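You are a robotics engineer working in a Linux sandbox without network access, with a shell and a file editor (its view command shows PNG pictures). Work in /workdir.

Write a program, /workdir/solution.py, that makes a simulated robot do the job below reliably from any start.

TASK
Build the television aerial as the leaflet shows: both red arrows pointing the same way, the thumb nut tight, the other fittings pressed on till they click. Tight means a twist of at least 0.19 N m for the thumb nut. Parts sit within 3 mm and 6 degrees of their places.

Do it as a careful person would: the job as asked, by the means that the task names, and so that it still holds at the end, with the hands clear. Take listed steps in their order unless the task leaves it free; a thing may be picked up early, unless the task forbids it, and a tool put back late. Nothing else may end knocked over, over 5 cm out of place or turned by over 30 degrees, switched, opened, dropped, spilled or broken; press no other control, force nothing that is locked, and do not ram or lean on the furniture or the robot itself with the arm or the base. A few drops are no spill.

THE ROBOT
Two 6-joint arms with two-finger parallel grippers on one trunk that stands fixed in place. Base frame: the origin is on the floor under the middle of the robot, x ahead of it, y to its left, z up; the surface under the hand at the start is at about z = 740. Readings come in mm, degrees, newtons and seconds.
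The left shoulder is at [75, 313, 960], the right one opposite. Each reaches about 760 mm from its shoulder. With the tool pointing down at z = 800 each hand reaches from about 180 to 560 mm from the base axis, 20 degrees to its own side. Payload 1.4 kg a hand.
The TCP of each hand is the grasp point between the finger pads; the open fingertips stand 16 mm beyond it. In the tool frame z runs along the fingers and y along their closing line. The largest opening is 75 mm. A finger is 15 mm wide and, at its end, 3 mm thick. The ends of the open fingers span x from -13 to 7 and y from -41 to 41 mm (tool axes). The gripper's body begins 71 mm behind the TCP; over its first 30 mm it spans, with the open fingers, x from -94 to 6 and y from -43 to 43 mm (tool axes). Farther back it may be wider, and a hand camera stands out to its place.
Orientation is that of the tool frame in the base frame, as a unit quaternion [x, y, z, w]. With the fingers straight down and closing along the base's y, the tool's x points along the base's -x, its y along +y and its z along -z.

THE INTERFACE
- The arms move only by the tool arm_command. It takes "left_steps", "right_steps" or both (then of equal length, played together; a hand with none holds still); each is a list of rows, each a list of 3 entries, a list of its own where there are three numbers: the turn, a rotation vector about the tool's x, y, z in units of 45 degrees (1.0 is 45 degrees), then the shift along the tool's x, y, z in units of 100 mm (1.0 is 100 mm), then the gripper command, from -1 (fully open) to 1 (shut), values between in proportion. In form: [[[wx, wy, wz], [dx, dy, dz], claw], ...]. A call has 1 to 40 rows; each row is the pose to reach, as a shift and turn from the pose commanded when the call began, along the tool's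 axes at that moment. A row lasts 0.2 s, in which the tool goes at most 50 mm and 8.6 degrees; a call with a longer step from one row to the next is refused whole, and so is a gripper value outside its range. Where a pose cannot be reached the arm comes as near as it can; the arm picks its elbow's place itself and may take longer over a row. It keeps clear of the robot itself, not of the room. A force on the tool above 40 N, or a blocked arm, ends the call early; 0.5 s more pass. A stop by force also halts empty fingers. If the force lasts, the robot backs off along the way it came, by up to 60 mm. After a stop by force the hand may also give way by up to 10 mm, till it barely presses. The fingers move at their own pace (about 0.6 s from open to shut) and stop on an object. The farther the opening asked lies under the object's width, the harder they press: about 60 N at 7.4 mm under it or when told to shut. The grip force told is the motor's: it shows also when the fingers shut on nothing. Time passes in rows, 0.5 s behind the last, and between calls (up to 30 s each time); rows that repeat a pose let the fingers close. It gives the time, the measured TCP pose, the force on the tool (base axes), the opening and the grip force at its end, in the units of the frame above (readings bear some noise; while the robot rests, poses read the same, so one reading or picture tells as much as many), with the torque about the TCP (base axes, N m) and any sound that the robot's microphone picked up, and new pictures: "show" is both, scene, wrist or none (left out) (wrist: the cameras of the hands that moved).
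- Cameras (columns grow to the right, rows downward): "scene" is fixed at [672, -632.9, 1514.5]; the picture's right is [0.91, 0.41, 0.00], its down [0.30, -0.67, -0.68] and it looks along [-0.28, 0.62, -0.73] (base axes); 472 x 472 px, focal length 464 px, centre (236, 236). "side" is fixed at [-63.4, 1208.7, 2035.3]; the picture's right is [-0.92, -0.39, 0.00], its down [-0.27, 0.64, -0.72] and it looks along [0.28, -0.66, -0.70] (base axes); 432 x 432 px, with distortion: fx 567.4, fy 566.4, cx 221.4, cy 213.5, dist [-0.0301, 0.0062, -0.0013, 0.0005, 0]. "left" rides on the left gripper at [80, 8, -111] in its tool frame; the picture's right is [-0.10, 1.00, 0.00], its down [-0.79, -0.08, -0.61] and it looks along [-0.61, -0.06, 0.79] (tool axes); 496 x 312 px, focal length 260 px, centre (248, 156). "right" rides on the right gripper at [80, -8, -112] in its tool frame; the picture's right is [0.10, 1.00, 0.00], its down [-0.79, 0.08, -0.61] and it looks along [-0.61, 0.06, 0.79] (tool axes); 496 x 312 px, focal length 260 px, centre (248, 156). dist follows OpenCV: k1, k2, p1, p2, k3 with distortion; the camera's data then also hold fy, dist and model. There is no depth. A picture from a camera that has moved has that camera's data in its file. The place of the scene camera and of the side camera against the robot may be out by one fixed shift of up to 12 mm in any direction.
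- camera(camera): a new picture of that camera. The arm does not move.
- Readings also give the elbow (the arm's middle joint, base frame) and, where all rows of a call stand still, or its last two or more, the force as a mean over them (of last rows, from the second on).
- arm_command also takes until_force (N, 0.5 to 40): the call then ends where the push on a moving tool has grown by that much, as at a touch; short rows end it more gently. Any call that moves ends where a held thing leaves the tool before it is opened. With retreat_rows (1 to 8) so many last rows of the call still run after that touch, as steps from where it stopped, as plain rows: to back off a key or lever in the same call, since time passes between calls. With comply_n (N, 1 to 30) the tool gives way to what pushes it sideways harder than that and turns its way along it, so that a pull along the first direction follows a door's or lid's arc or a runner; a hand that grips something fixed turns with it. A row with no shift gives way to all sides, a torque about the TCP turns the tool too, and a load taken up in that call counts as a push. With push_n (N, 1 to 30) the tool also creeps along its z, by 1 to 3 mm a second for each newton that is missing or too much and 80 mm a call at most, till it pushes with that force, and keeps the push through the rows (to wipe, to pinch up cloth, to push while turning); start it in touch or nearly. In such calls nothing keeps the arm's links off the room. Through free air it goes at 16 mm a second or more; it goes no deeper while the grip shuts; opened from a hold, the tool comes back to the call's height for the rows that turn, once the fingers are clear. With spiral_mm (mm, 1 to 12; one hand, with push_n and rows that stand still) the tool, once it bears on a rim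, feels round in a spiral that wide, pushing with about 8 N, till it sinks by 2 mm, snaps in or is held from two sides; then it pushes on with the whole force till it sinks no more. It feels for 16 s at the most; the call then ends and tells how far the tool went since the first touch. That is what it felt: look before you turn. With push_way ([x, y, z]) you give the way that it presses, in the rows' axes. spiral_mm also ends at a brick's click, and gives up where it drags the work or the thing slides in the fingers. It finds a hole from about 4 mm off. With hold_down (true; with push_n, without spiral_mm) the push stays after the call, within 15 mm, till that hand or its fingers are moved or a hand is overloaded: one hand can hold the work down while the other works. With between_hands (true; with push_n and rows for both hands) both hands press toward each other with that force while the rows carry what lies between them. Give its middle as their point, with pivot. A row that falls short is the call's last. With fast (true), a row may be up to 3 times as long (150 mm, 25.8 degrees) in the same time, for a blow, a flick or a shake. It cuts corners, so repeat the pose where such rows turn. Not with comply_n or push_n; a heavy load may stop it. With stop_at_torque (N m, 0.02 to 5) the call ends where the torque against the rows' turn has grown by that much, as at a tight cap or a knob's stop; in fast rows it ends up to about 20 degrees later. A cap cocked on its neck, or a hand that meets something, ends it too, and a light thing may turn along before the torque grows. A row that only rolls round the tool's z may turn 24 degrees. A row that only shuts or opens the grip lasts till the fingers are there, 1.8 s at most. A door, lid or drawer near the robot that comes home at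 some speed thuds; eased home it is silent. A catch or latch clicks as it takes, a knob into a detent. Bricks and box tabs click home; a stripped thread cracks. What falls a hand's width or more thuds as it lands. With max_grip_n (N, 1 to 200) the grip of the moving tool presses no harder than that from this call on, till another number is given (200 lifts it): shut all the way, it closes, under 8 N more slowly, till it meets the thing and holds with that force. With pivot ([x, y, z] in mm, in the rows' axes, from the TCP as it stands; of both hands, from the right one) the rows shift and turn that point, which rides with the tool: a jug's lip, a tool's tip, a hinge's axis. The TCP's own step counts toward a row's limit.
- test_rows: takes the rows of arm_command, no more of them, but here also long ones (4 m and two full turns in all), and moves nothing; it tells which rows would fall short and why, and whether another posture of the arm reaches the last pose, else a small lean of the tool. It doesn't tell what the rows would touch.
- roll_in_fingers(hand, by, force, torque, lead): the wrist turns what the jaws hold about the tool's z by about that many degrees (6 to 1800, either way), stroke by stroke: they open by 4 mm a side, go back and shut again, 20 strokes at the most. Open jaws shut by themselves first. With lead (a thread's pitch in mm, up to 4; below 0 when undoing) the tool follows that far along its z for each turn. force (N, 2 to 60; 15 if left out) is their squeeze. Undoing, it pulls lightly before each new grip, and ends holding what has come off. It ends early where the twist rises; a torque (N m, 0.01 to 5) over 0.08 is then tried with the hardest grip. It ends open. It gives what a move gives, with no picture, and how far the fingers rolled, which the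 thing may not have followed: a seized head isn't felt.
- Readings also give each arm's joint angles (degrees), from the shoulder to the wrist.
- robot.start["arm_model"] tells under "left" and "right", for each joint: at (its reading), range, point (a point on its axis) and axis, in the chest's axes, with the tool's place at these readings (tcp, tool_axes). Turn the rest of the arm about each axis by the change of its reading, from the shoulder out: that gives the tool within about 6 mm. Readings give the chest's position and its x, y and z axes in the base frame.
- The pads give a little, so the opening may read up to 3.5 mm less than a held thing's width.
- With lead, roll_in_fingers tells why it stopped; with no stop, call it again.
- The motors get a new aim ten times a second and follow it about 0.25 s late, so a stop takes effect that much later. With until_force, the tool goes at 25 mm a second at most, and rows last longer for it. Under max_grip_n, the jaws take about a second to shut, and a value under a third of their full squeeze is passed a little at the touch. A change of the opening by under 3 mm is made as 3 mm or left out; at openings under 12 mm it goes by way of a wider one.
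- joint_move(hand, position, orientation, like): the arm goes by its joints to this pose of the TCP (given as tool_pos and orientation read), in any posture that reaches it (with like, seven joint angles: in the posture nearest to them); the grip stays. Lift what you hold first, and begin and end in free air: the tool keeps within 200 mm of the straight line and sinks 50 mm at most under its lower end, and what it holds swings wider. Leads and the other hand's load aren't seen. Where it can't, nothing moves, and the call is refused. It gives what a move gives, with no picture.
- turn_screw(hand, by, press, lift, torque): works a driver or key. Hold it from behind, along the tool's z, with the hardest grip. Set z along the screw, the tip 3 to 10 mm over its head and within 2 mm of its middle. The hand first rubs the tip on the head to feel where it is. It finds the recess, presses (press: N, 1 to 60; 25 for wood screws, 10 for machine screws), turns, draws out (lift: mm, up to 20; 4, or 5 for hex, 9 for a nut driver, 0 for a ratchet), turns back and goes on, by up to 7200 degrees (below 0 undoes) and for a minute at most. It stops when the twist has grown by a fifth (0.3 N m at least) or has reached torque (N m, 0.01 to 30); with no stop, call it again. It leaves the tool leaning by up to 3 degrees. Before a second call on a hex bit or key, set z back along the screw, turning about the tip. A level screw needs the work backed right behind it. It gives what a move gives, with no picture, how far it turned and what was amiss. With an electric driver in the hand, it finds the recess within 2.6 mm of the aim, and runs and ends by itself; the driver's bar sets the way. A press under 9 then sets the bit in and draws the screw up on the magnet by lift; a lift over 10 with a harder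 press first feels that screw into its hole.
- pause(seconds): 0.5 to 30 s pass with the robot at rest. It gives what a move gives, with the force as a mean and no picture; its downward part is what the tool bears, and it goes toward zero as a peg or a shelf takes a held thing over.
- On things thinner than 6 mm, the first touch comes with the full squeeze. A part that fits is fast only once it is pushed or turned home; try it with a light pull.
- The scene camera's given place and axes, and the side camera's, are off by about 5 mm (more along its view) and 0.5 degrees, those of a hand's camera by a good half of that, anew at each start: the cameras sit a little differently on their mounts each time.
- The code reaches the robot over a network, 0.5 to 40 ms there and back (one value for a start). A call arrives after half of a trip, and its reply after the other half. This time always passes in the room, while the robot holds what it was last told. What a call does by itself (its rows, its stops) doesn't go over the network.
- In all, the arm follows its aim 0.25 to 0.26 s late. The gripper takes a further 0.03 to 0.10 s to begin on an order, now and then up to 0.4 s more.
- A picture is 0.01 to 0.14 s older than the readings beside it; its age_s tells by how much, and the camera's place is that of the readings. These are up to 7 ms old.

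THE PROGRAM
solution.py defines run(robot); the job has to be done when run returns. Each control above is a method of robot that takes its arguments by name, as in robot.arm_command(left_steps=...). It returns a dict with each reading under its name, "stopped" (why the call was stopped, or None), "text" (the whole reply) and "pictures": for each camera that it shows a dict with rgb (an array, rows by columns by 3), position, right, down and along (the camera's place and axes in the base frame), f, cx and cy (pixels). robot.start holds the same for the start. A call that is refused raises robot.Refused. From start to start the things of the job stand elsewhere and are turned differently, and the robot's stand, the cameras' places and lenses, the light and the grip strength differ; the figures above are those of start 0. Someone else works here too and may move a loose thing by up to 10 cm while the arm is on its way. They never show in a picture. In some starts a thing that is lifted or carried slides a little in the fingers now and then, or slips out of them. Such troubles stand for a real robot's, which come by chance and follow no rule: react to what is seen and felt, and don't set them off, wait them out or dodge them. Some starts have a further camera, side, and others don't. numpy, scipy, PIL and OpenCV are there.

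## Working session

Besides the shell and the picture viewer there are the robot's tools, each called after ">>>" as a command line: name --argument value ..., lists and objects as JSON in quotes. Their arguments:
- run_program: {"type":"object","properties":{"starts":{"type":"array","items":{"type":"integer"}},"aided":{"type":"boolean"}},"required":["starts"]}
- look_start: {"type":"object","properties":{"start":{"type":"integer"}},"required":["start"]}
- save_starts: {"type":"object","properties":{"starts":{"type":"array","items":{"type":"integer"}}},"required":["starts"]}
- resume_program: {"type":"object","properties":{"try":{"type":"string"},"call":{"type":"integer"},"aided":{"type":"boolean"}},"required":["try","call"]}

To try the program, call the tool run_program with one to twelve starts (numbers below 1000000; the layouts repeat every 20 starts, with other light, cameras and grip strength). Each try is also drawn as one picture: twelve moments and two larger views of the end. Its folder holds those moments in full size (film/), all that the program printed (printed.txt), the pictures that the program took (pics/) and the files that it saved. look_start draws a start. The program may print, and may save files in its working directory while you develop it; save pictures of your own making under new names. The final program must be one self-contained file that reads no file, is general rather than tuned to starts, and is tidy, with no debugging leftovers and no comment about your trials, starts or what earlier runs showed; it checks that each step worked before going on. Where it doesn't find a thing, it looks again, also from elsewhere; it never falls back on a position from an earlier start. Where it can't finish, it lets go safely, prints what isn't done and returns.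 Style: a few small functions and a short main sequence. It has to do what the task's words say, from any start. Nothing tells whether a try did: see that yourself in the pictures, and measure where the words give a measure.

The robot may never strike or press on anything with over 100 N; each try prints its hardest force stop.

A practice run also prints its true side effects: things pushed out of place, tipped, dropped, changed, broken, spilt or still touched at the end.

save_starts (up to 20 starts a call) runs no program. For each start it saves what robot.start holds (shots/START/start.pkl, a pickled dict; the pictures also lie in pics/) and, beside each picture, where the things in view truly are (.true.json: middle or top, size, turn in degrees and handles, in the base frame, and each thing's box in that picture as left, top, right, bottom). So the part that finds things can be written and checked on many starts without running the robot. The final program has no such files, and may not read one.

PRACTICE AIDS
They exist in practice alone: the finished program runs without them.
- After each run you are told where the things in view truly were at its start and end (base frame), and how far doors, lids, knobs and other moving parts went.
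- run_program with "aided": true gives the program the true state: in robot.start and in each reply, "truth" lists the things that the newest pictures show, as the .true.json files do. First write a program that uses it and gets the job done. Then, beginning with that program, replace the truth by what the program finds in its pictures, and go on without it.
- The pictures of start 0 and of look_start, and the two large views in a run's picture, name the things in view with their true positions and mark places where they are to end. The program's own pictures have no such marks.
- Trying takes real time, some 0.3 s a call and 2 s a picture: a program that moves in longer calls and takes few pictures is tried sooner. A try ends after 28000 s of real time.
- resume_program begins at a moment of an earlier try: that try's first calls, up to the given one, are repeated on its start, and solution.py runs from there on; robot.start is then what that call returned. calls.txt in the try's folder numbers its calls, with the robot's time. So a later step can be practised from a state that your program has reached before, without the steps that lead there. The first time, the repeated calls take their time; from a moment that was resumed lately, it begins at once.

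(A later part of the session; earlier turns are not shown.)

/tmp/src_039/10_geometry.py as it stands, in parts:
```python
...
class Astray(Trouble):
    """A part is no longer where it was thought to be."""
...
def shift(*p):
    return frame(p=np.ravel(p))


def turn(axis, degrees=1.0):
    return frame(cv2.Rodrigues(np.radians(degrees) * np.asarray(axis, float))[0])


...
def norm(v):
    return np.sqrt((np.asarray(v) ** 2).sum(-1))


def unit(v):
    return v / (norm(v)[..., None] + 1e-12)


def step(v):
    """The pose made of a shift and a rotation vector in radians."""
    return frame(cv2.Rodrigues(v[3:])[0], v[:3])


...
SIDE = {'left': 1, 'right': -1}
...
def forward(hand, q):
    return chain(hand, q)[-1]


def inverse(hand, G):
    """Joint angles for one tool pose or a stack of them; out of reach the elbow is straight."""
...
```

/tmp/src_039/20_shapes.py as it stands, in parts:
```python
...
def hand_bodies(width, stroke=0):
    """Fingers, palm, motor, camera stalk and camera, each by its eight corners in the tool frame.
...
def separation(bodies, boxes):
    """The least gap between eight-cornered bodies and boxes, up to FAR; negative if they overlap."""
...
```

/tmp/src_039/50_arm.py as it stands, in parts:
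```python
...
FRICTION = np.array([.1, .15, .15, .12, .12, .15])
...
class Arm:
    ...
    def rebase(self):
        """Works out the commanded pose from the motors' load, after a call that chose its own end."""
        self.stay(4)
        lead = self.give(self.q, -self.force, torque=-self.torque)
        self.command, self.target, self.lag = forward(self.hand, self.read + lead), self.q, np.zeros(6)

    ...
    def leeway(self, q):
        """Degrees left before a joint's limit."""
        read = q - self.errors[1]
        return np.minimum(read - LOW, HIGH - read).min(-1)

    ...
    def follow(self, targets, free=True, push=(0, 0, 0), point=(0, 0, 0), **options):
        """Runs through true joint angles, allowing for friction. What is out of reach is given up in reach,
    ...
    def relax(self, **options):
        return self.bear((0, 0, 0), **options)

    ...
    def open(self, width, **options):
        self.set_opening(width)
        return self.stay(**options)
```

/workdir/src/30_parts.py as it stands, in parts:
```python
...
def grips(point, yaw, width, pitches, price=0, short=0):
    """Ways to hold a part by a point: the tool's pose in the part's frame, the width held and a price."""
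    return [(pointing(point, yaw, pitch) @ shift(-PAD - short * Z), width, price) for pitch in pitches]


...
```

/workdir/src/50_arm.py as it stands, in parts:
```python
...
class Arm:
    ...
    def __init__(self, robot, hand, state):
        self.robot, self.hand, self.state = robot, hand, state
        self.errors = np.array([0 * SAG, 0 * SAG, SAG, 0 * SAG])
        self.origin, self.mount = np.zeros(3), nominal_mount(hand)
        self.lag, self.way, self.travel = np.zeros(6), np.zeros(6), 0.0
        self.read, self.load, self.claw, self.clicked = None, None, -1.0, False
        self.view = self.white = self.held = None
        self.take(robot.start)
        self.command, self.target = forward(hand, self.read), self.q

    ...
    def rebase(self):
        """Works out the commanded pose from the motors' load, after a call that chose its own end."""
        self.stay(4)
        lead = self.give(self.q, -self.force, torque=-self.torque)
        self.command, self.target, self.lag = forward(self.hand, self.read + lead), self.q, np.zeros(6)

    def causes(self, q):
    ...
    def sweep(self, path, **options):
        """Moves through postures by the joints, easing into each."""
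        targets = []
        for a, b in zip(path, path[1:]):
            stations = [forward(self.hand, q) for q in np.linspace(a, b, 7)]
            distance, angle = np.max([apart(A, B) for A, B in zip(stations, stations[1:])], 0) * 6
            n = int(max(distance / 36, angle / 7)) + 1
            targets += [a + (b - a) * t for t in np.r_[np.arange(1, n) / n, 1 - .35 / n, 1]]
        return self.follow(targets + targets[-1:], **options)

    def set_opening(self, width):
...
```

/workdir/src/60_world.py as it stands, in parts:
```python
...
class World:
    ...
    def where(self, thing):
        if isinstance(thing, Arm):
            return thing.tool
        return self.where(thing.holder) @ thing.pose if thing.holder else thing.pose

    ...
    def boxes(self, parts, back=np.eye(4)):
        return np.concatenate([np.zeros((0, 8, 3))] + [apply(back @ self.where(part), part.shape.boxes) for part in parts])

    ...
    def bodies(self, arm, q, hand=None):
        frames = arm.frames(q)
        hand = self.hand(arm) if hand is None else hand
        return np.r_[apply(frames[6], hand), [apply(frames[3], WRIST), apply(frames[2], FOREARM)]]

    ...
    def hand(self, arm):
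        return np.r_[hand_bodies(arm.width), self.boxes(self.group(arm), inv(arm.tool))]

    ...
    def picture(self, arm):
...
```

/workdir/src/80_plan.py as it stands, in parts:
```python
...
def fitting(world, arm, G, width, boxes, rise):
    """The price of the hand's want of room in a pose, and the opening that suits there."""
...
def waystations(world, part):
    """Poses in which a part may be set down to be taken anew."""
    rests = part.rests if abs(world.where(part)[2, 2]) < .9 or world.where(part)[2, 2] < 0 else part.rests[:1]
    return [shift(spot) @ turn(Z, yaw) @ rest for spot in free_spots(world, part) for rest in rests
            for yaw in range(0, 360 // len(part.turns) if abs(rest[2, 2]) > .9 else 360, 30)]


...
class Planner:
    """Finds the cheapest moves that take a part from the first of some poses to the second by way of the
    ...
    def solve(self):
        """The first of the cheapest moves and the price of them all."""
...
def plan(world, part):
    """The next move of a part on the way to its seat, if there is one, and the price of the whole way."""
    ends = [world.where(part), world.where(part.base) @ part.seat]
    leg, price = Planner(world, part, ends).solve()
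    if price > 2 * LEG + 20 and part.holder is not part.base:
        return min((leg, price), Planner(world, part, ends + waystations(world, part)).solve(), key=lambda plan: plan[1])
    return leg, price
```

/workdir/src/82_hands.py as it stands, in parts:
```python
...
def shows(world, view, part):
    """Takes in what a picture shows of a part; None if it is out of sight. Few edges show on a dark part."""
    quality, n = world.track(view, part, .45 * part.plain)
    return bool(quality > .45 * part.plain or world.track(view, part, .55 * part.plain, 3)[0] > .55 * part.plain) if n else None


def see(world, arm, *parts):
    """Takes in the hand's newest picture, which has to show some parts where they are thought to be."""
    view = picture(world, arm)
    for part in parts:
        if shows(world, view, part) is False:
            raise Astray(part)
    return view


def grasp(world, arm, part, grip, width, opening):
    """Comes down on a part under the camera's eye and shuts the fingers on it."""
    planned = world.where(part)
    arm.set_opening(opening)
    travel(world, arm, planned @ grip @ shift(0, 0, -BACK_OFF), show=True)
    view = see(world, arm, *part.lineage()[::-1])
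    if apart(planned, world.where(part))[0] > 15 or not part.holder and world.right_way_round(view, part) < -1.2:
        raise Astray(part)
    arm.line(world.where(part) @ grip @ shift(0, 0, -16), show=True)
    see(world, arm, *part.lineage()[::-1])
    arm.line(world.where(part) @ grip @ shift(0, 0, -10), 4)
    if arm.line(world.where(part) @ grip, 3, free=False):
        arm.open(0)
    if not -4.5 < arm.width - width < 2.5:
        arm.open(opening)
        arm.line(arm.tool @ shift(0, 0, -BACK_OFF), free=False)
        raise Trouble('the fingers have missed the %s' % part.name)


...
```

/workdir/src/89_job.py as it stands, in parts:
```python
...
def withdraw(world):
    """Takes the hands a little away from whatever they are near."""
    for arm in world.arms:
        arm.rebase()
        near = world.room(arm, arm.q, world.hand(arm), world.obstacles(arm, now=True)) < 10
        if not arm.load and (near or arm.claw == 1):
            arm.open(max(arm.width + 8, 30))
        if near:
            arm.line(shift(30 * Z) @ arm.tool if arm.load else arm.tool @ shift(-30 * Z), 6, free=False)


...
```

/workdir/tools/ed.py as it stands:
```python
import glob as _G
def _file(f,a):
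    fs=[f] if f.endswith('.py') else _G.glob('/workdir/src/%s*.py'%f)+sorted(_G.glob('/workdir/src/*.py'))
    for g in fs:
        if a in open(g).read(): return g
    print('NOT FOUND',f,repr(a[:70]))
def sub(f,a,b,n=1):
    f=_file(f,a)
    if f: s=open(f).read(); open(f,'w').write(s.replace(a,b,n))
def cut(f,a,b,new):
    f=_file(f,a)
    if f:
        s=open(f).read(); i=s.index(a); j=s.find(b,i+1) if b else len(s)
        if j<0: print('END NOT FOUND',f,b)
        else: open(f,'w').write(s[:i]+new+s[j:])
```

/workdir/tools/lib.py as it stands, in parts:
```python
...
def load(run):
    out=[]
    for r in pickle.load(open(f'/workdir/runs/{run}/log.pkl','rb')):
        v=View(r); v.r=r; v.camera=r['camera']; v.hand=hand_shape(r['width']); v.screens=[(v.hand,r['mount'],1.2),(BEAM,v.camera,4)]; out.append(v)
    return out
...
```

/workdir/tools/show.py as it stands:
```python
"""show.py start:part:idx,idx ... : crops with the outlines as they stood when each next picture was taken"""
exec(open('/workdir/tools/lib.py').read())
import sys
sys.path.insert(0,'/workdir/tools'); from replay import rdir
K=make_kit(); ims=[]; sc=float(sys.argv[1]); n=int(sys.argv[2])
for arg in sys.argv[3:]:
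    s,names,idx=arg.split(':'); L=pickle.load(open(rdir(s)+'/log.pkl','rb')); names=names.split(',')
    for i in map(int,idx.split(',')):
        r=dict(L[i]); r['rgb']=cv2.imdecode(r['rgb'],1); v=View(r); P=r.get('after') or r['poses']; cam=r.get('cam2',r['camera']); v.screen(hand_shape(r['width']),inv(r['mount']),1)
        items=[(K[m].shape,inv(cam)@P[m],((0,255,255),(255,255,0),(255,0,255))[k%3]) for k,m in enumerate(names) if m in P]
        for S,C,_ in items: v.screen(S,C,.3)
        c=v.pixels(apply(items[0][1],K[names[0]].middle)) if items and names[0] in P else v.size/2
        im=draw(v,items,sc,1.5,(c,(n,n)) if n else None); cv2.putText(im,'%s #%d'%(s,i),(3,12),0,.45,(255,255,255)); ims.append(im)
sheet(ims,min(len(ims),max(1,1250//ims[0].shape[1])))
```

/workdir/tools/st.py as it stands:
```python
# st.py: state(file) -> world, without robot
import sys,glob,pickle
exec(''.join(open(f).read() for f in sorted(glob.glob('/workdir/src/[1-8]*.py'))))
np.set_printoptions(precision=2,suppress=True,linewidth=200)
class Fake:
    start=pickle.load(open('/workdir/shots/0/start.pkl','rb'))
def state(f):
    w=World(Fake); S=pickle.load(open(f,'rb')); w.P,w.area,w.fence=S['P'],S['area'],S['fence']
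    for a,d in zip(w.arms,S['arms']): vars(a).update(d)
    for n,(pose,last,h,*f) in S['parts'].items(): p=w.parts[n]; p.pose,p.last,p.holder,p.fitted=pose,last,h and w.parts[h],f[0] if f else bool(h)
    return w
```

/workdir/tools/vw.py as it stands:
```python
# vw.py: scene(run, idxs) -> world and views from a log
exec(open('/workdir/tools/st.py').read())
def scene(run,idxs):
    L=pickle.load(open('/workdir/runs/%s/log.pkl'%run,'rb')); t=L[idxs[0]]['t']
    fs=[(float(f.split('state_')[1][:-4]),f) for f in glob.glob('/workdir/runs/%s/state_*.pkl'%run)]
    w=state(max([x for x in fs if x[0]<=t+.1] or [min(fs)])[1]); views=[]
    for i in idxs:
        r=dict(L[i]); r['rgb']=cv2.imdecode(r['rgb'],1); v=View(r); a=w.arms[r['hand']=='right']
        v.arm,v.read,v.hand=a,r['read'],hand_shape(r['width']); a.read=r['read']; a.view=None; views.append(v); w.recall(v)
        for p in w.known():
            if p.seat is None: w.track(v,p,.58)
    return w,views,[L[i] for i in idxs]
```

```bash
cd /workdir; cat > /tmp/t.py <<'EOF'
exec(open('/workdir/tools/st.py').read())
def pose(r,h):
    x=np.array(r[h+'_orientation'],float); return shift(r[h+'_tool_pos'])@turn(unit(x[:3]),2*np.degrees(np.arctan2(norm(x[:3]),x[3])))
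for run in sys.argv[1:]:
  tape=pickle.load(open('/workdir/runs/%s/tape.pkl'%run,'rb')); C={h:pose(tape[0][2],h) for h in SIDE}; E=[]; ok={h:1 for h in SIDE}; ev=[]
  for i,(n,k,r) in enumerate(tape):
    if n!='arm_command': continue
    h='left' if 'left_steps' in k else 'right'; w,d,_=k[h+'_steps'][-1]
    C[h]=C[h]@step(np.r_[np.multiply(d,100),np.radians(np.multiply(w,45))])
    if r['stopped'] or 'out of reach' in r['text']: ok[h]=0; ev.append((r['t'],h[0],r['stopped'] or 'reach'))
    if ok[h] and norm(d)>1 and k[h+'_steps'][-1]==k[h+'_steps'][-2]: E.append(inverse(h,C[h])-inverse(h,pose(r,h)))
  E=np.array(E); print(run,len(E),E.mean(0),E.std(0),np.sort(abs(E).max(1))[-5:],ev[:4],len(ev))
EOF
python /tmp/t.py 039_start34 039_start31 039_start32 039_start30 037_start23 037_start28
```

```text
/tmp/t.py:12: RuntimeWarning: Mean of empty slice.
  E=np.array(E); print(run,len(E),E.mean(0),E.std(0),np.sort(abs(E).max(1))[-5:],ev[:4],len(ev))
numpy/_core/_methods.py:144: RuntimeWarning: invalid value encountered in scalar divide
  ret = ret.dtype.type(ret / rcount)
numpy/_core/_methods.py:222: RuntimeWarning: Degrees of freedom <= 0 for slice
  ret = _var(a, axis=axis, dtype=dtype, out=out, ddof=ddof,
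numpy/_core/_methods.py:180: RuntimeWarning: invalid value encountered in divide
  arrmean = um.true_divide(arrmean, div, out=arrmean,
numpy/_core/_methods.py:214: RuntimeWarning: invalid value encountered in scalar divide
  ret = ret.dtype.type(ret / rcount)
Traceback (most recent call last):
  File "/tmp/t.py", line 12, in <module>
    E=np.array(E); print(run,len(E),E.mean(0),E.std(0),np.sort(abs(E).max(1))[-5:],ev[:4],len(ev))
                                                               ~~~~~~~~~~^^^
numpy.exceptions.AxisError: axis 1 is out of bounds for array of dimension 1
```

```bash
cd /workdir; sed -i "s/ and k\[h+'_steps'\]\[-1\]==k\[h+'_steps'\]\[-2\]//" /tmp/t.py; python /tmp/t.py 039_start34 039_start31 039_start32 039_start30 037_start23 037_start28 2>&1 | sed 's/  */ /g'
```

```text
039_start34 57 [ 0.03 0.07 0.01 -0.06 0.05 0.04] [0.23 0.52 0.57 0.31 0.27 0.23] [0.79 0.93 1.05 2.19 2.67] [] 0
039_start31 55 [ 0.08 0.08 -0.06 0.02 -0.01 0. ] [0.16 0.43 0.59 0.38 0.23 0.19] [1.13 1.24 1.31 1.6 1.69] [] 0
039_start32 56 [ 0.04 0.16 -0.02 -0.03 -0.01 0.08] [0.16 0.29 0.29 0.22 0.19 0.21] [0.64 0.66 0.67 0.76 1. ] [] 0
039_start30 126 [ 0.01 -0.19 0.25 -0.28 0.01 -0.08] [0.25 0.39 0.33 0.31 0.26 0.29] [0.96 1.01 1.12 1.18 1.24] [(142.4, 'r', 'stopped in row 7 (right hand): the held thing left the tool; the commanded pose is now the measured one')] 1
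037_start23 36 [ 0.09 0.05 -0.05 0.08 -0.01 0.08] [0.18 0.35 0.35 0.26 0.23 0.24] [0.56 0.61 0.64 0.72 1.6 ] [(217.8, 'l', 'reach'), (220.0, 'l', 'reach'), (222.1, 'l', 'reach'), (233.3, 'l', 'reach')] 7
037_start28 56 [ 0.03 0.09 -0.03 0.07 0.03 0.03] [0.19 0.32 0.32 0.25 0.22 0.21] [0.65 0.65 0.85 0.93 1.22] [] 0
```

```bash
cd /workdir; python - <<'EOF'
exec(open('/workdir/tools/ed.py').read())
sub('50',"self.view = self.white = self.held = None\n","self.view = self.white = self.held = None\n        self.unsure = False\n")
sub('50',"""self.command, self.target, self.lag = forward(self.hand, self.read + lead), self.q, np.zeros(6)
""","""self.anchor(lead)
        self.unsure = True

    def anchor(self, lead):
        self.command, self.target, self.lag = forward(self.hand, self.read + lead), self.q, np.zeros(6)
""")
sub('50',"        return self.follow(targets + targets[-1:], **options)\n","""        arrived = self.follow(targets + targets[-1:], **options)
        if arrived and self.unsure and np.abs(inverse(self.hand, self.command) - self.read).max() > 1:
            self.anchor(FRICTION * self.way)
        return arrived
""")
sub('50','''"""Moves through postures by the joints, easing into each."""''','''"""Moves through postures by the joints, easing into each. A doubtful record of the command drifts on the way."""''')
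sub('89',"        arm.rebase()\n        near","        arm.lag = np.zeros(6)\n        arm.relax()\n        near")
cut('82',"    view = picture(world, arm)\n    for part in parts:","def grasp(",'''    view = picture(world, arm)
    seen = [shows(world, view, part) for part in parts]
    for part, shown in zip(parts, seen):
        if shown is False and not (part.holder and seen[-1]):
            raise Astray(part)
    return view


''')
EOF
python tools/show.py 1.3 300 039_start26:yellow,green,blue,purple,white:117,118 039_start27:blue,purple,white:210,211; ./seg 33 "slipped" XXX 150 | head -4
```

```text
 290.0 TROUBLE the boom has slipped boom(339 -57 877 y120 t1) T(323 -66 751 y121 t90 z740)
 306.0 examine True boom(323 -64 751 y121 t90) T(323 -66 751 y121 t90 z740) #45 q0.71 lead2.74 odds0.0 n2
 306.0 TROUBLE no way was found to move the boom boom(323 -64 751 y121 t90) T(323 -66 751 y121 t90 z740)
 319.3 examine True boom(323 -63 751 y121 t90) T(323 -66 751 y121 t90 z740) #47 q0.72 lead2.31 odds0.0 n2
```

View /workdir/v/a.png

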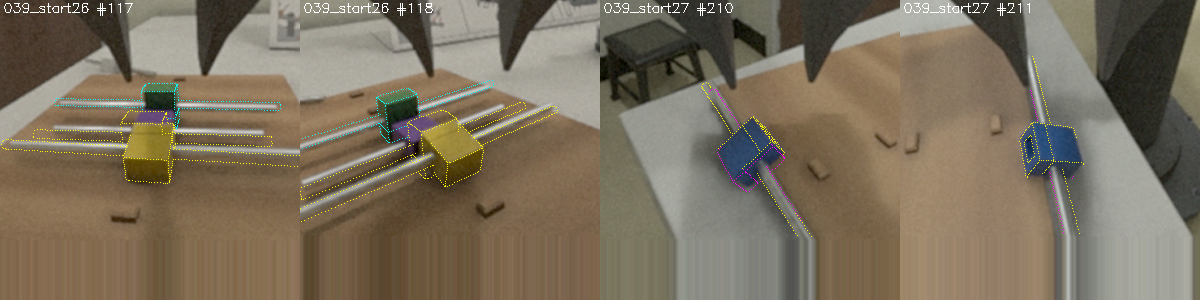

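```bash
cd /workdir; cat > tools/why.py <<'EOF'
# why.py run:idx:part[:-other] ... : the planner in the scene after a logged picture
exec(open('/workdir/tools/vw.py').read())
import time
def at(run,i):
    L=pickle.load(open('/workdir/runs/%s/log.pkl'%run,'rb')); t=L[i]['t']
    fs=[(float(f.split('state_')[1][:-4]),f) for f in glob.glob('/workdir/runs/%s/state_*.pkl'%run)]
    w=state(max(x for x in fs if x[0]<=t+.1)[1]); P=L[i].get('after') or L[i]['poses']
    for n,p in w.parts.items():
        if not p.holder: p.pose=P.get(n)
    return w
def explain(w,p,top=12):
    P=Planner(w,p,[w.where(p),w.where(p.base)@p.seat]+waystations(w,p)); print(len(P.ways),'of',len(p.ways),P.prices.shape)
    for arm,o,k in sorted(np.argwhere(P.prices[0,0]<1e3),key=lambda i:P.prices[0,0][tuple(i)])[:top]:
        a=w.arms[arm]; G=P.poses[0,o]@P.grips[k]; wd=P.ways[k][1]; Q=a.solve(np.array([G,G@shift(0,0,-45),shift(0,0,26)@G])); h=hand_bodies(wd,7)
        print('  ',a.hand[0],wd,G[:3,2].round(1),round(P.prices[0,0,arm,o,k]),np.round(fitting(w,a,G,wd,P.boxes[arm],26)[0]),'lee%.0f'%a.leeway(Q).min(),np.array([separation(B[None],P.boxes[arm]) for B in w.bodies(a,Q[0],h)]).round().astype(int),(P.prices[1,:,arm,:,k].min(1)<1e3).sum())
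if __name__=='__main__':
  for arg in sys.argv[1:]:
    run,i,n,*gone=arg.split(':'); w=at(run,int(i)); p=w.parts[n]
    for g in gone: w.parts[g].pose=None
    t=time.time(); leg,price=plan(w,p); print(arg,round(price) if leg else None,leg and (leg.arm.hand,leg.width,leg.arm.solve(w.where(p)@leg.grip).round(),leg.target[:3,3].round(),leg.target[2,2].round(2)),'%.0fs'%(time.time()-t))
    if not leg: explain(w,p)
EOF
python tools/why.py 039_start26:121:yellow 039_start27:211:blue:white 039_start33:47:boom | sed 's/  */ /g'; cat tools/fall.py
```

```text
039_start26:121:yellow None None 0s
53 of 53 (2, 386, 2, 6, 53)
 l 20 [-0.2 0. -1. ] 1 inf lee27 [-4 13 39 -3 13 39 40 40 40 40 40 40] 171
 l 24 [ 0.2 0. -1. ] 1 inf lee47 [ 2 19 40 -5 11 40 40 40 40 40 40 40] 100
 l 24 [ 0.2 -0.2 -0.9] 2 inf lee55 [ 1 18 40 -5 9 40 40 40 40 40 40 40] 102
 l 20 [-0.3 0. -0.9] 2 inf lee13 [-4 7 31 -4 6 31 40 40 40 40 40 40] 174
 l 24 [ 0.2 0.3 -0.9] 3 inf lee24 [-5 10 39 1 18 38 40 40 40 40 40 40] 102
 l 24 [ 0.2 0.3 -0.9] 3 inf lee39 [ 1 19 40 -6 10 40 40 40 40 40 40 40] 91
 l 24 [ 0.2 -0.4 -0.9] 5 inf lee44 [ 0 13 26 -5 7 28 29 40 40 40 40 40] 102
 l 24 [ 0.2 0.5 -0.9] 6 inf lee30 [-5 5 29 0 11 22 25 40 40 40 25 40] 102
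 l 24 [ 0.2 0.5 -0.9] 6 inf lee35 [ 0 19 40 -6 10 40 40 40 40 40 40 40] 91
 l 24 [ 0.2 -0.5 -0.8] 8 inf lee33 [ 0 7 12 -5 2 20 14 40 40 40 40 40] 92
 l 24 [ 0.2 0.6 -0.8] 10 inf lee32 [-1 19 38 -6 10 39 40 40 40 40 40 40] 97
 l 24 [ 0.2 0.6 -0.8] 10 inf lee35 [-5 2 22 -1 6 10 7 39 40 40 8 40] 92
039_start27:211:blue:white 283 ('left', 24, array([ 32., 18., 165., -28., 19., -56.]), array([520., 307., 755.]), np.float64(0.0)) 1s
039_start33:47:boom None None 0s
18 of 18 (2, 770, 2, 1, 18)
# fall.py starts... : planner on random fallen poses
exec(open('/workdir/tools/p.py').read().split("if __name__")[0])
import os
ONLY=os.environ.get('ONLY','').split(); N=int(os.environ.get('N',2))
def world_at(s):
    global out
    out=[]; w,th=truth_world(s); K=w.parts; f='/tmp/foot_%d.pkl'%(s%20)
    for n in ['mast','foot','knob','boom','washer','nut','dipole','reflector','lid',*ROD_LENGTHS]:
        p=K[n]
        if n=='foot':
            if os.path.exists(f): p.pose=pickle.load(open(f,'rb'))
            else: bring_foot(w,p); pickle.dump(p.pose,open(f,'wb'))
            continue
        if p.pose is not None: yield w,p
        p.pose,p.holder,p.fitted=p.seat,p.base,True
def fallen(w,p,rest,rng):
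    a,b=p.pose[:3,3],(w.where(p.base)@p.seat)[:3,3]; boxes=w.obstacles(w.arms[0],[p])
    for _ in range(200):
        xy=(a+(b-a)*rng.random()+rng.normal(0,25,3))*[1,1,0]; xy[2]=w.ground(xy)
        M=shift(xy)@turn(Z,rng.uniform(0,360))@rest
        if separation(apply(shift(1.5*Z)@M,p.shape.boxes),boxes)>0: return M
if __name__=='__main__':
  for s in map(int,sys.argv[1:]):
    for w,p in world_at(s):
        if ONLY and p.name not in ONLY: continue
        home=p.pose
        for k,rest_ in enumerate(p.rests):
            for i in range(N):
                p.pose=home; M=fallen(w,p,rest_,np.random.default_rng([s,p.state,k,i]))
                if M is None: continue
                p.pose=M; t0=time.time(); leg,price=plan(w,p)
                print(s,p.name,k,i,'FAIL' if leg is None else 'ok',round(min(price,9999)),'%.0fs'%(time.time()-t0),M[:3,3].round(),round(yaw_of(M@inv(rest_))),flush=True)
        p.pose=home
```

```bash
cd /workdir; cat > tools/fsum.py <<'EOF'
import sys,collections
R=collections.defaultdict(list)
for l in sys.stdin:
    w=l.split()
    if len(w)>5 and w[4] in('ok','FAIL'): R[(w[1] if w[1] not in 'red orange yellow green blue purple white'.split() else 'rod',w[2])].append((w[4]=='ok',int(w[6][:-1]),int(w[5])))
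    elif 'Error' in l: print(l)
print('; '.join('%s/%s %d/%d %ds p%d'%(*k,sum(x[0] for x in v),len(v),max(x[1] for x in v),sorted(x[2] for x in v)[len(v)//2]) for k,v in R.items()))
EOF
time N=2 ONLY="mast knob washer nut dipole reflector lid red green white" ./par tools/fall.py 20 21 22 23 24 25 26 27 > /tmp/fall0.txt; python tools/fsum.py < /tmp/fall0.txt; cat src/84_foot.py | sed -n 1,60p
```

```text
mast/0 16/16 0s p65; mast/1 16/16 3s p157; mast/2 16/16 1s p157; knob/0 16/16 2s p64; knob/1 16/16 10s p190; knob/2 16/16 20s p269; washer/0 9/16 2s p165; nut/0 16/16 5s p113; nut/1 12/16 26s p282; nut/2 12/16 8s p208; dipole/0 7/16 0s p9999; dipole/1 0/16 0s p9999; dipole/2 0/16 0s p9999; reflector/0 16/16 1s p65; reflector/1 15/16 3s p217; lid/0 9/16 1s p200; lid/1 0/16 0s p9999; rod/0 42/48 1s p108; rod/1 30/48 5s p284; rod/2 34/48 7s p348


# ---------------------------------------------------------------- bringing the foot within reach

LIFT = 10.0
TRAIL = (9, 9, 2.5)
HOPELESS = 1e4
FOOT_OUTLINE = np.array([between(shift(a), shift(b), t)[:3, 3] * size for size in (1, .7, .35)
                         for a, b in zip(rect(204, 124, 0, r=32), np.roll(rect(204, 124, 0, r=32), -1, 0))
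                         for t in np.arange(0, 1, 9 / max(norm(b - a), 9))])


def standing(places):
    """Poses on the table from rows of x, y and turn."""
    x, y, yaw = np.moveaxis(places, -1, 0)
    c, s, o = np.cos(np.radians(yaw)), np.sin(np.radians(yaw)), 0 * x
    return np.moveaxis(np.array([[c, -s, o, x], [s, c, o, y], [o, o, o + 1, o + TABLE], [o, o, o, o + 1]]), (0, 1), (-2, -1))


def foot_room(floor, places):
    poses = standing(places)
    return floor.room(FOOT_OUTLINE @ np.swapaxes(poses[..., :3, :3], -1, -2) + poses[..., None, :3, 3]).min(-1)


def foot_price(world, places):
    """How ill some places of the foot suit the arms in the steps that are to come."""
    total = 0
    for part in world.parts.values():
        if part.seat is None or part.fitted:
            continue
        ways = [way for way in part.ways if way[0][2, 2] < -.7 and way[1] == part.ways[0][1]]
        holds = part.turns[:, None] @ np.array([way[0] for way in ways])
        seats = (standing(places) @ part.place())[:, None, None] @ holds
        options = []
        for arm in world.arms:
            leave, take = strain(arm, seats, part.catch), LEG + 20
            if part.pose is not None and part.pose[2, 2] > .7:
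                take = np.minimum(strain(arm, part.pose @ holds).min(0), take)
            elif (part.name in ROD_LENGTHS) == (arm.hand == 'left'):
                take = 0
            if part.name == 'nut':
                take = take + 250 / ((leave < np.inf).sum(1) + 1e-3)
            options.append((leave.min(1) + take + [way[2] for way in ways]).min(1))
        total += np.minimum(np.min(options, 0), 400)
    return total


def foot_path(floor, start, goal):
    """Places along which the foot can be slid: straight to a spot with room, round, and straight on."""
    paths = []
    for x, y, turns in itertools.product(np.arange(-20, 201, 20), np.arange(-120, 121, 20), (0, -1)):
        swing = (goal[2] - start[2]) % 360 + 360 * turns
        via, end = goal[:2] + (x, y), start[2] + swing
        corners = np.array([start, [*via, start[2]], [*via, end], [*goal[:2], end]])
        paths.append(np.concatenate([np.linspace(a, b, 16) for a, b in zip(corners, corners[1:])]))
        if not x and not y:
            paths.append(np.linspace(start, corners[-1], 48))
    paths = np.array(paths)
    room = np.array([foot_room(floor, path) for path in paths])
    need = np.minimum(22, np.minimum(room[:, :1] + np.arange(48), room[:, -1:] + np.arange(48)[::-1]) - 3)
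real	5m27.216s
user	9m43.786s
sys	0m13.746s
```

```bash
cd /workdir; grep "FAIL" /tmp/fall0.txt | grep "washer\|dipole 0\|lid 0\|nut" | awk '{printf "%s %s/%s [%s %s %s] %s; ", $1,$2,$3,$8,$9,$10,$NF}' | tr -d '[]' ; echo; grep -h "has slipped" runs/03[4-9]*/log.txt | grep TROUBLE | cut -c1-120; python - <<'EOF'
import pickle,numpy as np
for s in range(8):
    M=pickle.load(open('/tmp/foot_%d.pkl'%s,'rb')); print(s,M[:2,3].round(),round(np.degrees(np.arctan2(M[1,0],M[0,0]))),end='; ')
EOF
```

```text
20 washer/0 403. -91. 740. 59; 20 nut/1 413. -65. 782. 166; 20 lid/0  329. -130. -8; 22 washer/0  348. -169. 4; 22 nut/1 447. -14. 782. -37; 22 nut/2 427. -5. 781. 155; 22 dipole/0  444. -177. 50; 22 lid/0  432. -186. 146; 24 washer/0 260. -1. 740. -2; 24 nut/1 320. 10. 754. -66; 24 dipole/0  325. -122. -10; 24 dipole/0 326. -50. 740. -85; 24 lid/0 286. 11. 740. -83; 24 lid/0 369. -47. 740. -134; 26 washer/0 358. -38. 740. -106; 26 nut/2 361. 41. 781. 124; 26 dipole/0  413. -163. -118; 26 lid/0 372. -58. 740. -101; 26 lid/0 327. -65. 740. -19; 21 washer/0 469. -67. 768. -4; 21 dipole/0  489. -188. -32; 23 washer/0  231. -176. -29; 23 washer/0  290. -120. -141; 23 nut/2  261. -165. -19; 23 dipole/0  269. -164. -83; 23 dipole/0  386. -234. 52; 23 lid/0  281. -142. 70; 25 nut/1  334. -108. 113; 25 nut/2  316. -175. -18; 25 dipole/0  415. -243. 65; 25 dipole/0  410. -167. 103; 
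 358.8 TROUBLE the boom has slipped out of the fingers boom(389 155 857 y1 t7) T(376 158 749 y-1 t0 z740)
 300.3 TROUBLE the boom has slipped out of the fingers boom(407 235 777 y0 t6) T(408 231 749 y0 t0 z740)
1750.7 TROUBLE the white has slipped out of the fingers white(399 361 791 y60 t5) T(420 348 760 y-128 t0 z748)
 832.3 TROUBLE the lid has slipped out of the fingers lid(416 -321 929 y106 t1) T(420 -330 754 y107 t0 z748)
 777.2 TROUBLE the reflector has slipped out of the fingers reflector(424 -200 803 y179 t7) T(420 -199 800 y90 t8 z737)
 889.7 TROUBLE the yellow has slipped yellow(314 413 941 y-10 t2) T(369 426 758 y-178 t103 z748)
 668.0 TROUBLE the dipole has slipped dipole(469 -418 931 y176 t2) T(471 -423 760 y176 t0 z748)
 290.0 TROUBLE the boom has slipped boom(339 -57 877 y120 t1) T(323 -66 751 y121 t90 z740)
0 [440.  25.] 66; 1 [490.  25.] 78; 2 [430.  25.] 78; 3 [360. -20.] 54; 4 [360. 130.] 66; 5 [400.  -5.] 66; 6 [400.  85.] 66; 7 [450.  10.] 78; 
```

```bash
cd /workdir; grep -n "Leg(\|\.taking\|failures\|Planner(\|\.tip\b" src/*.py | cut -c1-170; sed -n 60,161p src/84_foot.py
```

```text
src/30_parts.py:156:        self.ways, self.cues, self.tip, self.home = ways_to_hold(name), cues_of(name), tip, home
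src/30_parts.py:163:        self.fitted, self.sought, self.failures = False, False, []
src/75_find.py:156:    axes = [Z] if part.arrow else [Y] if part.tip or part.name == 'lid' else []
src/75_find.py:178:    if part.tip and fits[0].quality < .85:
src/77_search.py:65:            find(world, part, views, area, None if part.tip else part.rests[:1], least=.45,
src/80_plan.py:88:        self.taking, self.arm, self.grip, self.width, self.openings = taking, arm, grip, width, openings
src/80_plan.py:104:        tips = np.array([0, part.tip, -part.tip] if part.tip else [0])
src/80_plan.py:122:        for _, _, arm, _, way in part.failures:
src/80_plan.py:126:            self.prices[part.leg.taking], self.openings[part.leg.taking] = 0, None
src/80_plan.py:168:            return (Leg(steps[0], self.world.arms[arm], self.options[turned] @ self.grips[way], self.ways[way][1],
src/80_plan.py:178:    leg, price = Planner(world, part, ends).solve()
src/80_plan.py:180:        return min((leg, price), Planner(world, part, ends + waystations(world, part)).solve(), key=lambda plan: plan[1])
src/82_hands.py:185:    patience = 0 if part.depth > 10 else 2 * len(part.failures) if part.name == 'lid' else 4
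src/89_job.py:45:    leg = Planner(world, part, [world.where(part)] * 2 + waystations(world, part), aside=True).solve()[0]
src/89_job.py:54:        part.failures.append(part.leg.taking)
    need = np.minimum(22, np.minimum(room[:, :1] + np.arange(48), room[:, -1:] + np.arange(48)[::-1]) - 3)
    steps = np.diff(paths, axis=1)
    price = (norm(steps).sum(1) + (np.abs(steps[..., 2]) * paths[:, 1:, 0]).sum(1) / 150
             + 40 * np.maximum(0, need - room).max(1))
    path = paths[price.argmin()]
    along = np.r_[0, np.cumsum(norm(np.diff(path, axis=0) * (1, 1, 2)))]
    return np.transpose([np.interp(np.linspace(0, along[-1], int(along[-1] / 8) + 2), along, column) for column in path.T])


def plan_slide(world, path):
    """The arm and the grip on the mast that take the foot farthest along a path, and how far that is."""
    foot, mast = world.parts['foot'], world.parts['mast']
    ways = [(M @ grip, width, price) for grip, width, price in mast.ways for M in mast.turns if grip[2, 2] < -.4]
    G = (standing(path) @ mast.pose)[:, None] @ np.array([way[0] for way in ways])
    options = []
    for arm in world.arms:
        prices, jumps = strain(arm, G), np.abs(np.diff(arm.solve(G), axis=0)).max(-1) > 30
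        prices[1:][jumps] = np.inf
        prices = np.maximum.accumulate(prices) + [way[2] for way in ways] - 5 * np.arange(len(path))[:, None]
        prices[-1] -= 40
        options += [(prices[:, k].min(), arm, k, prices[:, k].argmin()) for k in range(len(ways))]
    best = (np.inf, None)
    for price, arm, k, end in sorted(options, key=lambda option: option[0]):
        if price >= best[0] or not end:
            continue
        if separation(apply(ways[k][0], hand_bodies(ways[k][1], 7)[REST_OF_HAND]), as_boxes(mast.shape.boxes)) < 1:
            continue
        boxes = world.obstacles(arm, world.group(foot))
        extra, opening = fitting(world, arm, G[0, k], ways[k][1], world.obstacles(arm, [mast]), 0)
        if opening:
            for n in [*range(3, end, 3), end]:
                if fitting(world, arm, G[n, k], ways[k][1], boxes, 0)[0] > 20:
                    price, end = price + 5 * (end - n + 3) + 40, n - 3
                    break
        if opening and end > 0 and price + extra < best[0]:
            best = (price + extra, (arm, *ways[k][:2], opening, end))
    return best[1]


def slide_foot(world, path, arm, grip, width, opening):
    """Slides the foot along a path by the mast, with most of its weight on the hand."""
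    foot, mast = world.parts['foot'], world.parts['mast']
    grasp(world, arm, mast, grip, width, opening)
    hold, centre = inv(foot.pose) @ arm.tool, apply(inv(arm.tool), world.middle(mast))
    arm.bear(LIFT * Z, centre, rows=5)
    ahead = path + unit(np.gradient(path, axis=0)) * TRAIL
    poses = standing(np.r_[ahead, ahead[-1:], ahead[-1:]]) @ inv(standing(path[0])) @ foot.pose
    arm.follow(arm.solve(poses @ hold), free=False, push=LIFT * Z, point=centre)
    arm.bear(-2 * Z, centre, rows=5)
    arm.relax()
    pose = arm.tool @ inv(hold)
    pose = shift(*pose[:2, 3], foot.pose[2, 3]) @ turn(Z, yaw_of(pose) - yaw_of(foot.pose)) @ frame(foot.pose[:3, :3])
    world.put(foot, pose, spread(5, 5, .7, .3, .3, 3))
    arm.open(opening)
    arm.line(arm.tool @ shift(0, 0, -BACK_OFF), 8, free=False, show=True)
    see(world, arm, foot, mast)


def rehearse(world, place, enough):
    """The price of all the moves that are to come, with the foot at a place."""
    before, total = world.snapshot(), 0
    world.parts['foot'].pose = standing(place)
    for part in map(world.parts.get, ORDER):
        if not part.fitted and part.pose is not None and total < enough:
            total += min(plan(world, part)[1], HOPELESS)
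        part.pose, part.holder = part.seat, part.base
    world.go_back(before)
    return total


def choose_place(world, floor, here):
    """The place for the foot from which the rest of the job is easiest; it may be the present one."""
    places = np.array(list(itertools.product(np.arange(290, 540, 10), np.arange(-80, 170, 15), np.arange(42, 139, 12))), float)
    places = np.r_[[here], places[foot_room(floor, places) > 14]]
    extras = np.r_[-40, 4 * np.maximum(0, 24 - foot_room(floor, places[1:]))]
    prices, best, chosen = foot_price(world, places) + extras, np.inf, here
    for count in range(16):
        k = prices.argmin()
        if prices[k] == np.inf or count >= 4 and best < HOPELESS:
            break
        total = rehearse(world, places[k], best - extras[k]) + extras[k] + foot_price(world, places[k:k + 1])[0] / 2
        if total < best:
            best, chosen = total, places[k]
        prices[1:][norm((places[1:] - places[k]) * (1, 1, 2)) < 45] = prices[k] = np.inf
    return chosen


def bring_foot(world, foot):
    """Moves the foot near, and turns it so that each end of the boom comes to the arm that has its parts."""
    boom = world.parts['boom']
    boxes = world.boxes([part for part in world.known() if foot not in part.lineage()])
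    floor = Floor(world, np.r_[boxes, apply(boom.pose, [cuboid((-40, -24, 0), (40, 24, 9))])], (45, 0))
    goal = None
    for _ in range(4):
        here = np.array([*foot.pose[:2, 3], yaw_of(foot.pose)])
        goal = choose_place(world, floor, here) if goal is None else goal
        path = foot_path(floor, here, goal)
        way = None if np.less(apart(standing(here), standing(goal)), (18, 7)).all() else plan_slide(world, path)
        if way is None:
            break
        slide_foot(world, path[:way[-1] + 1], *way[:-1])
    return True
```

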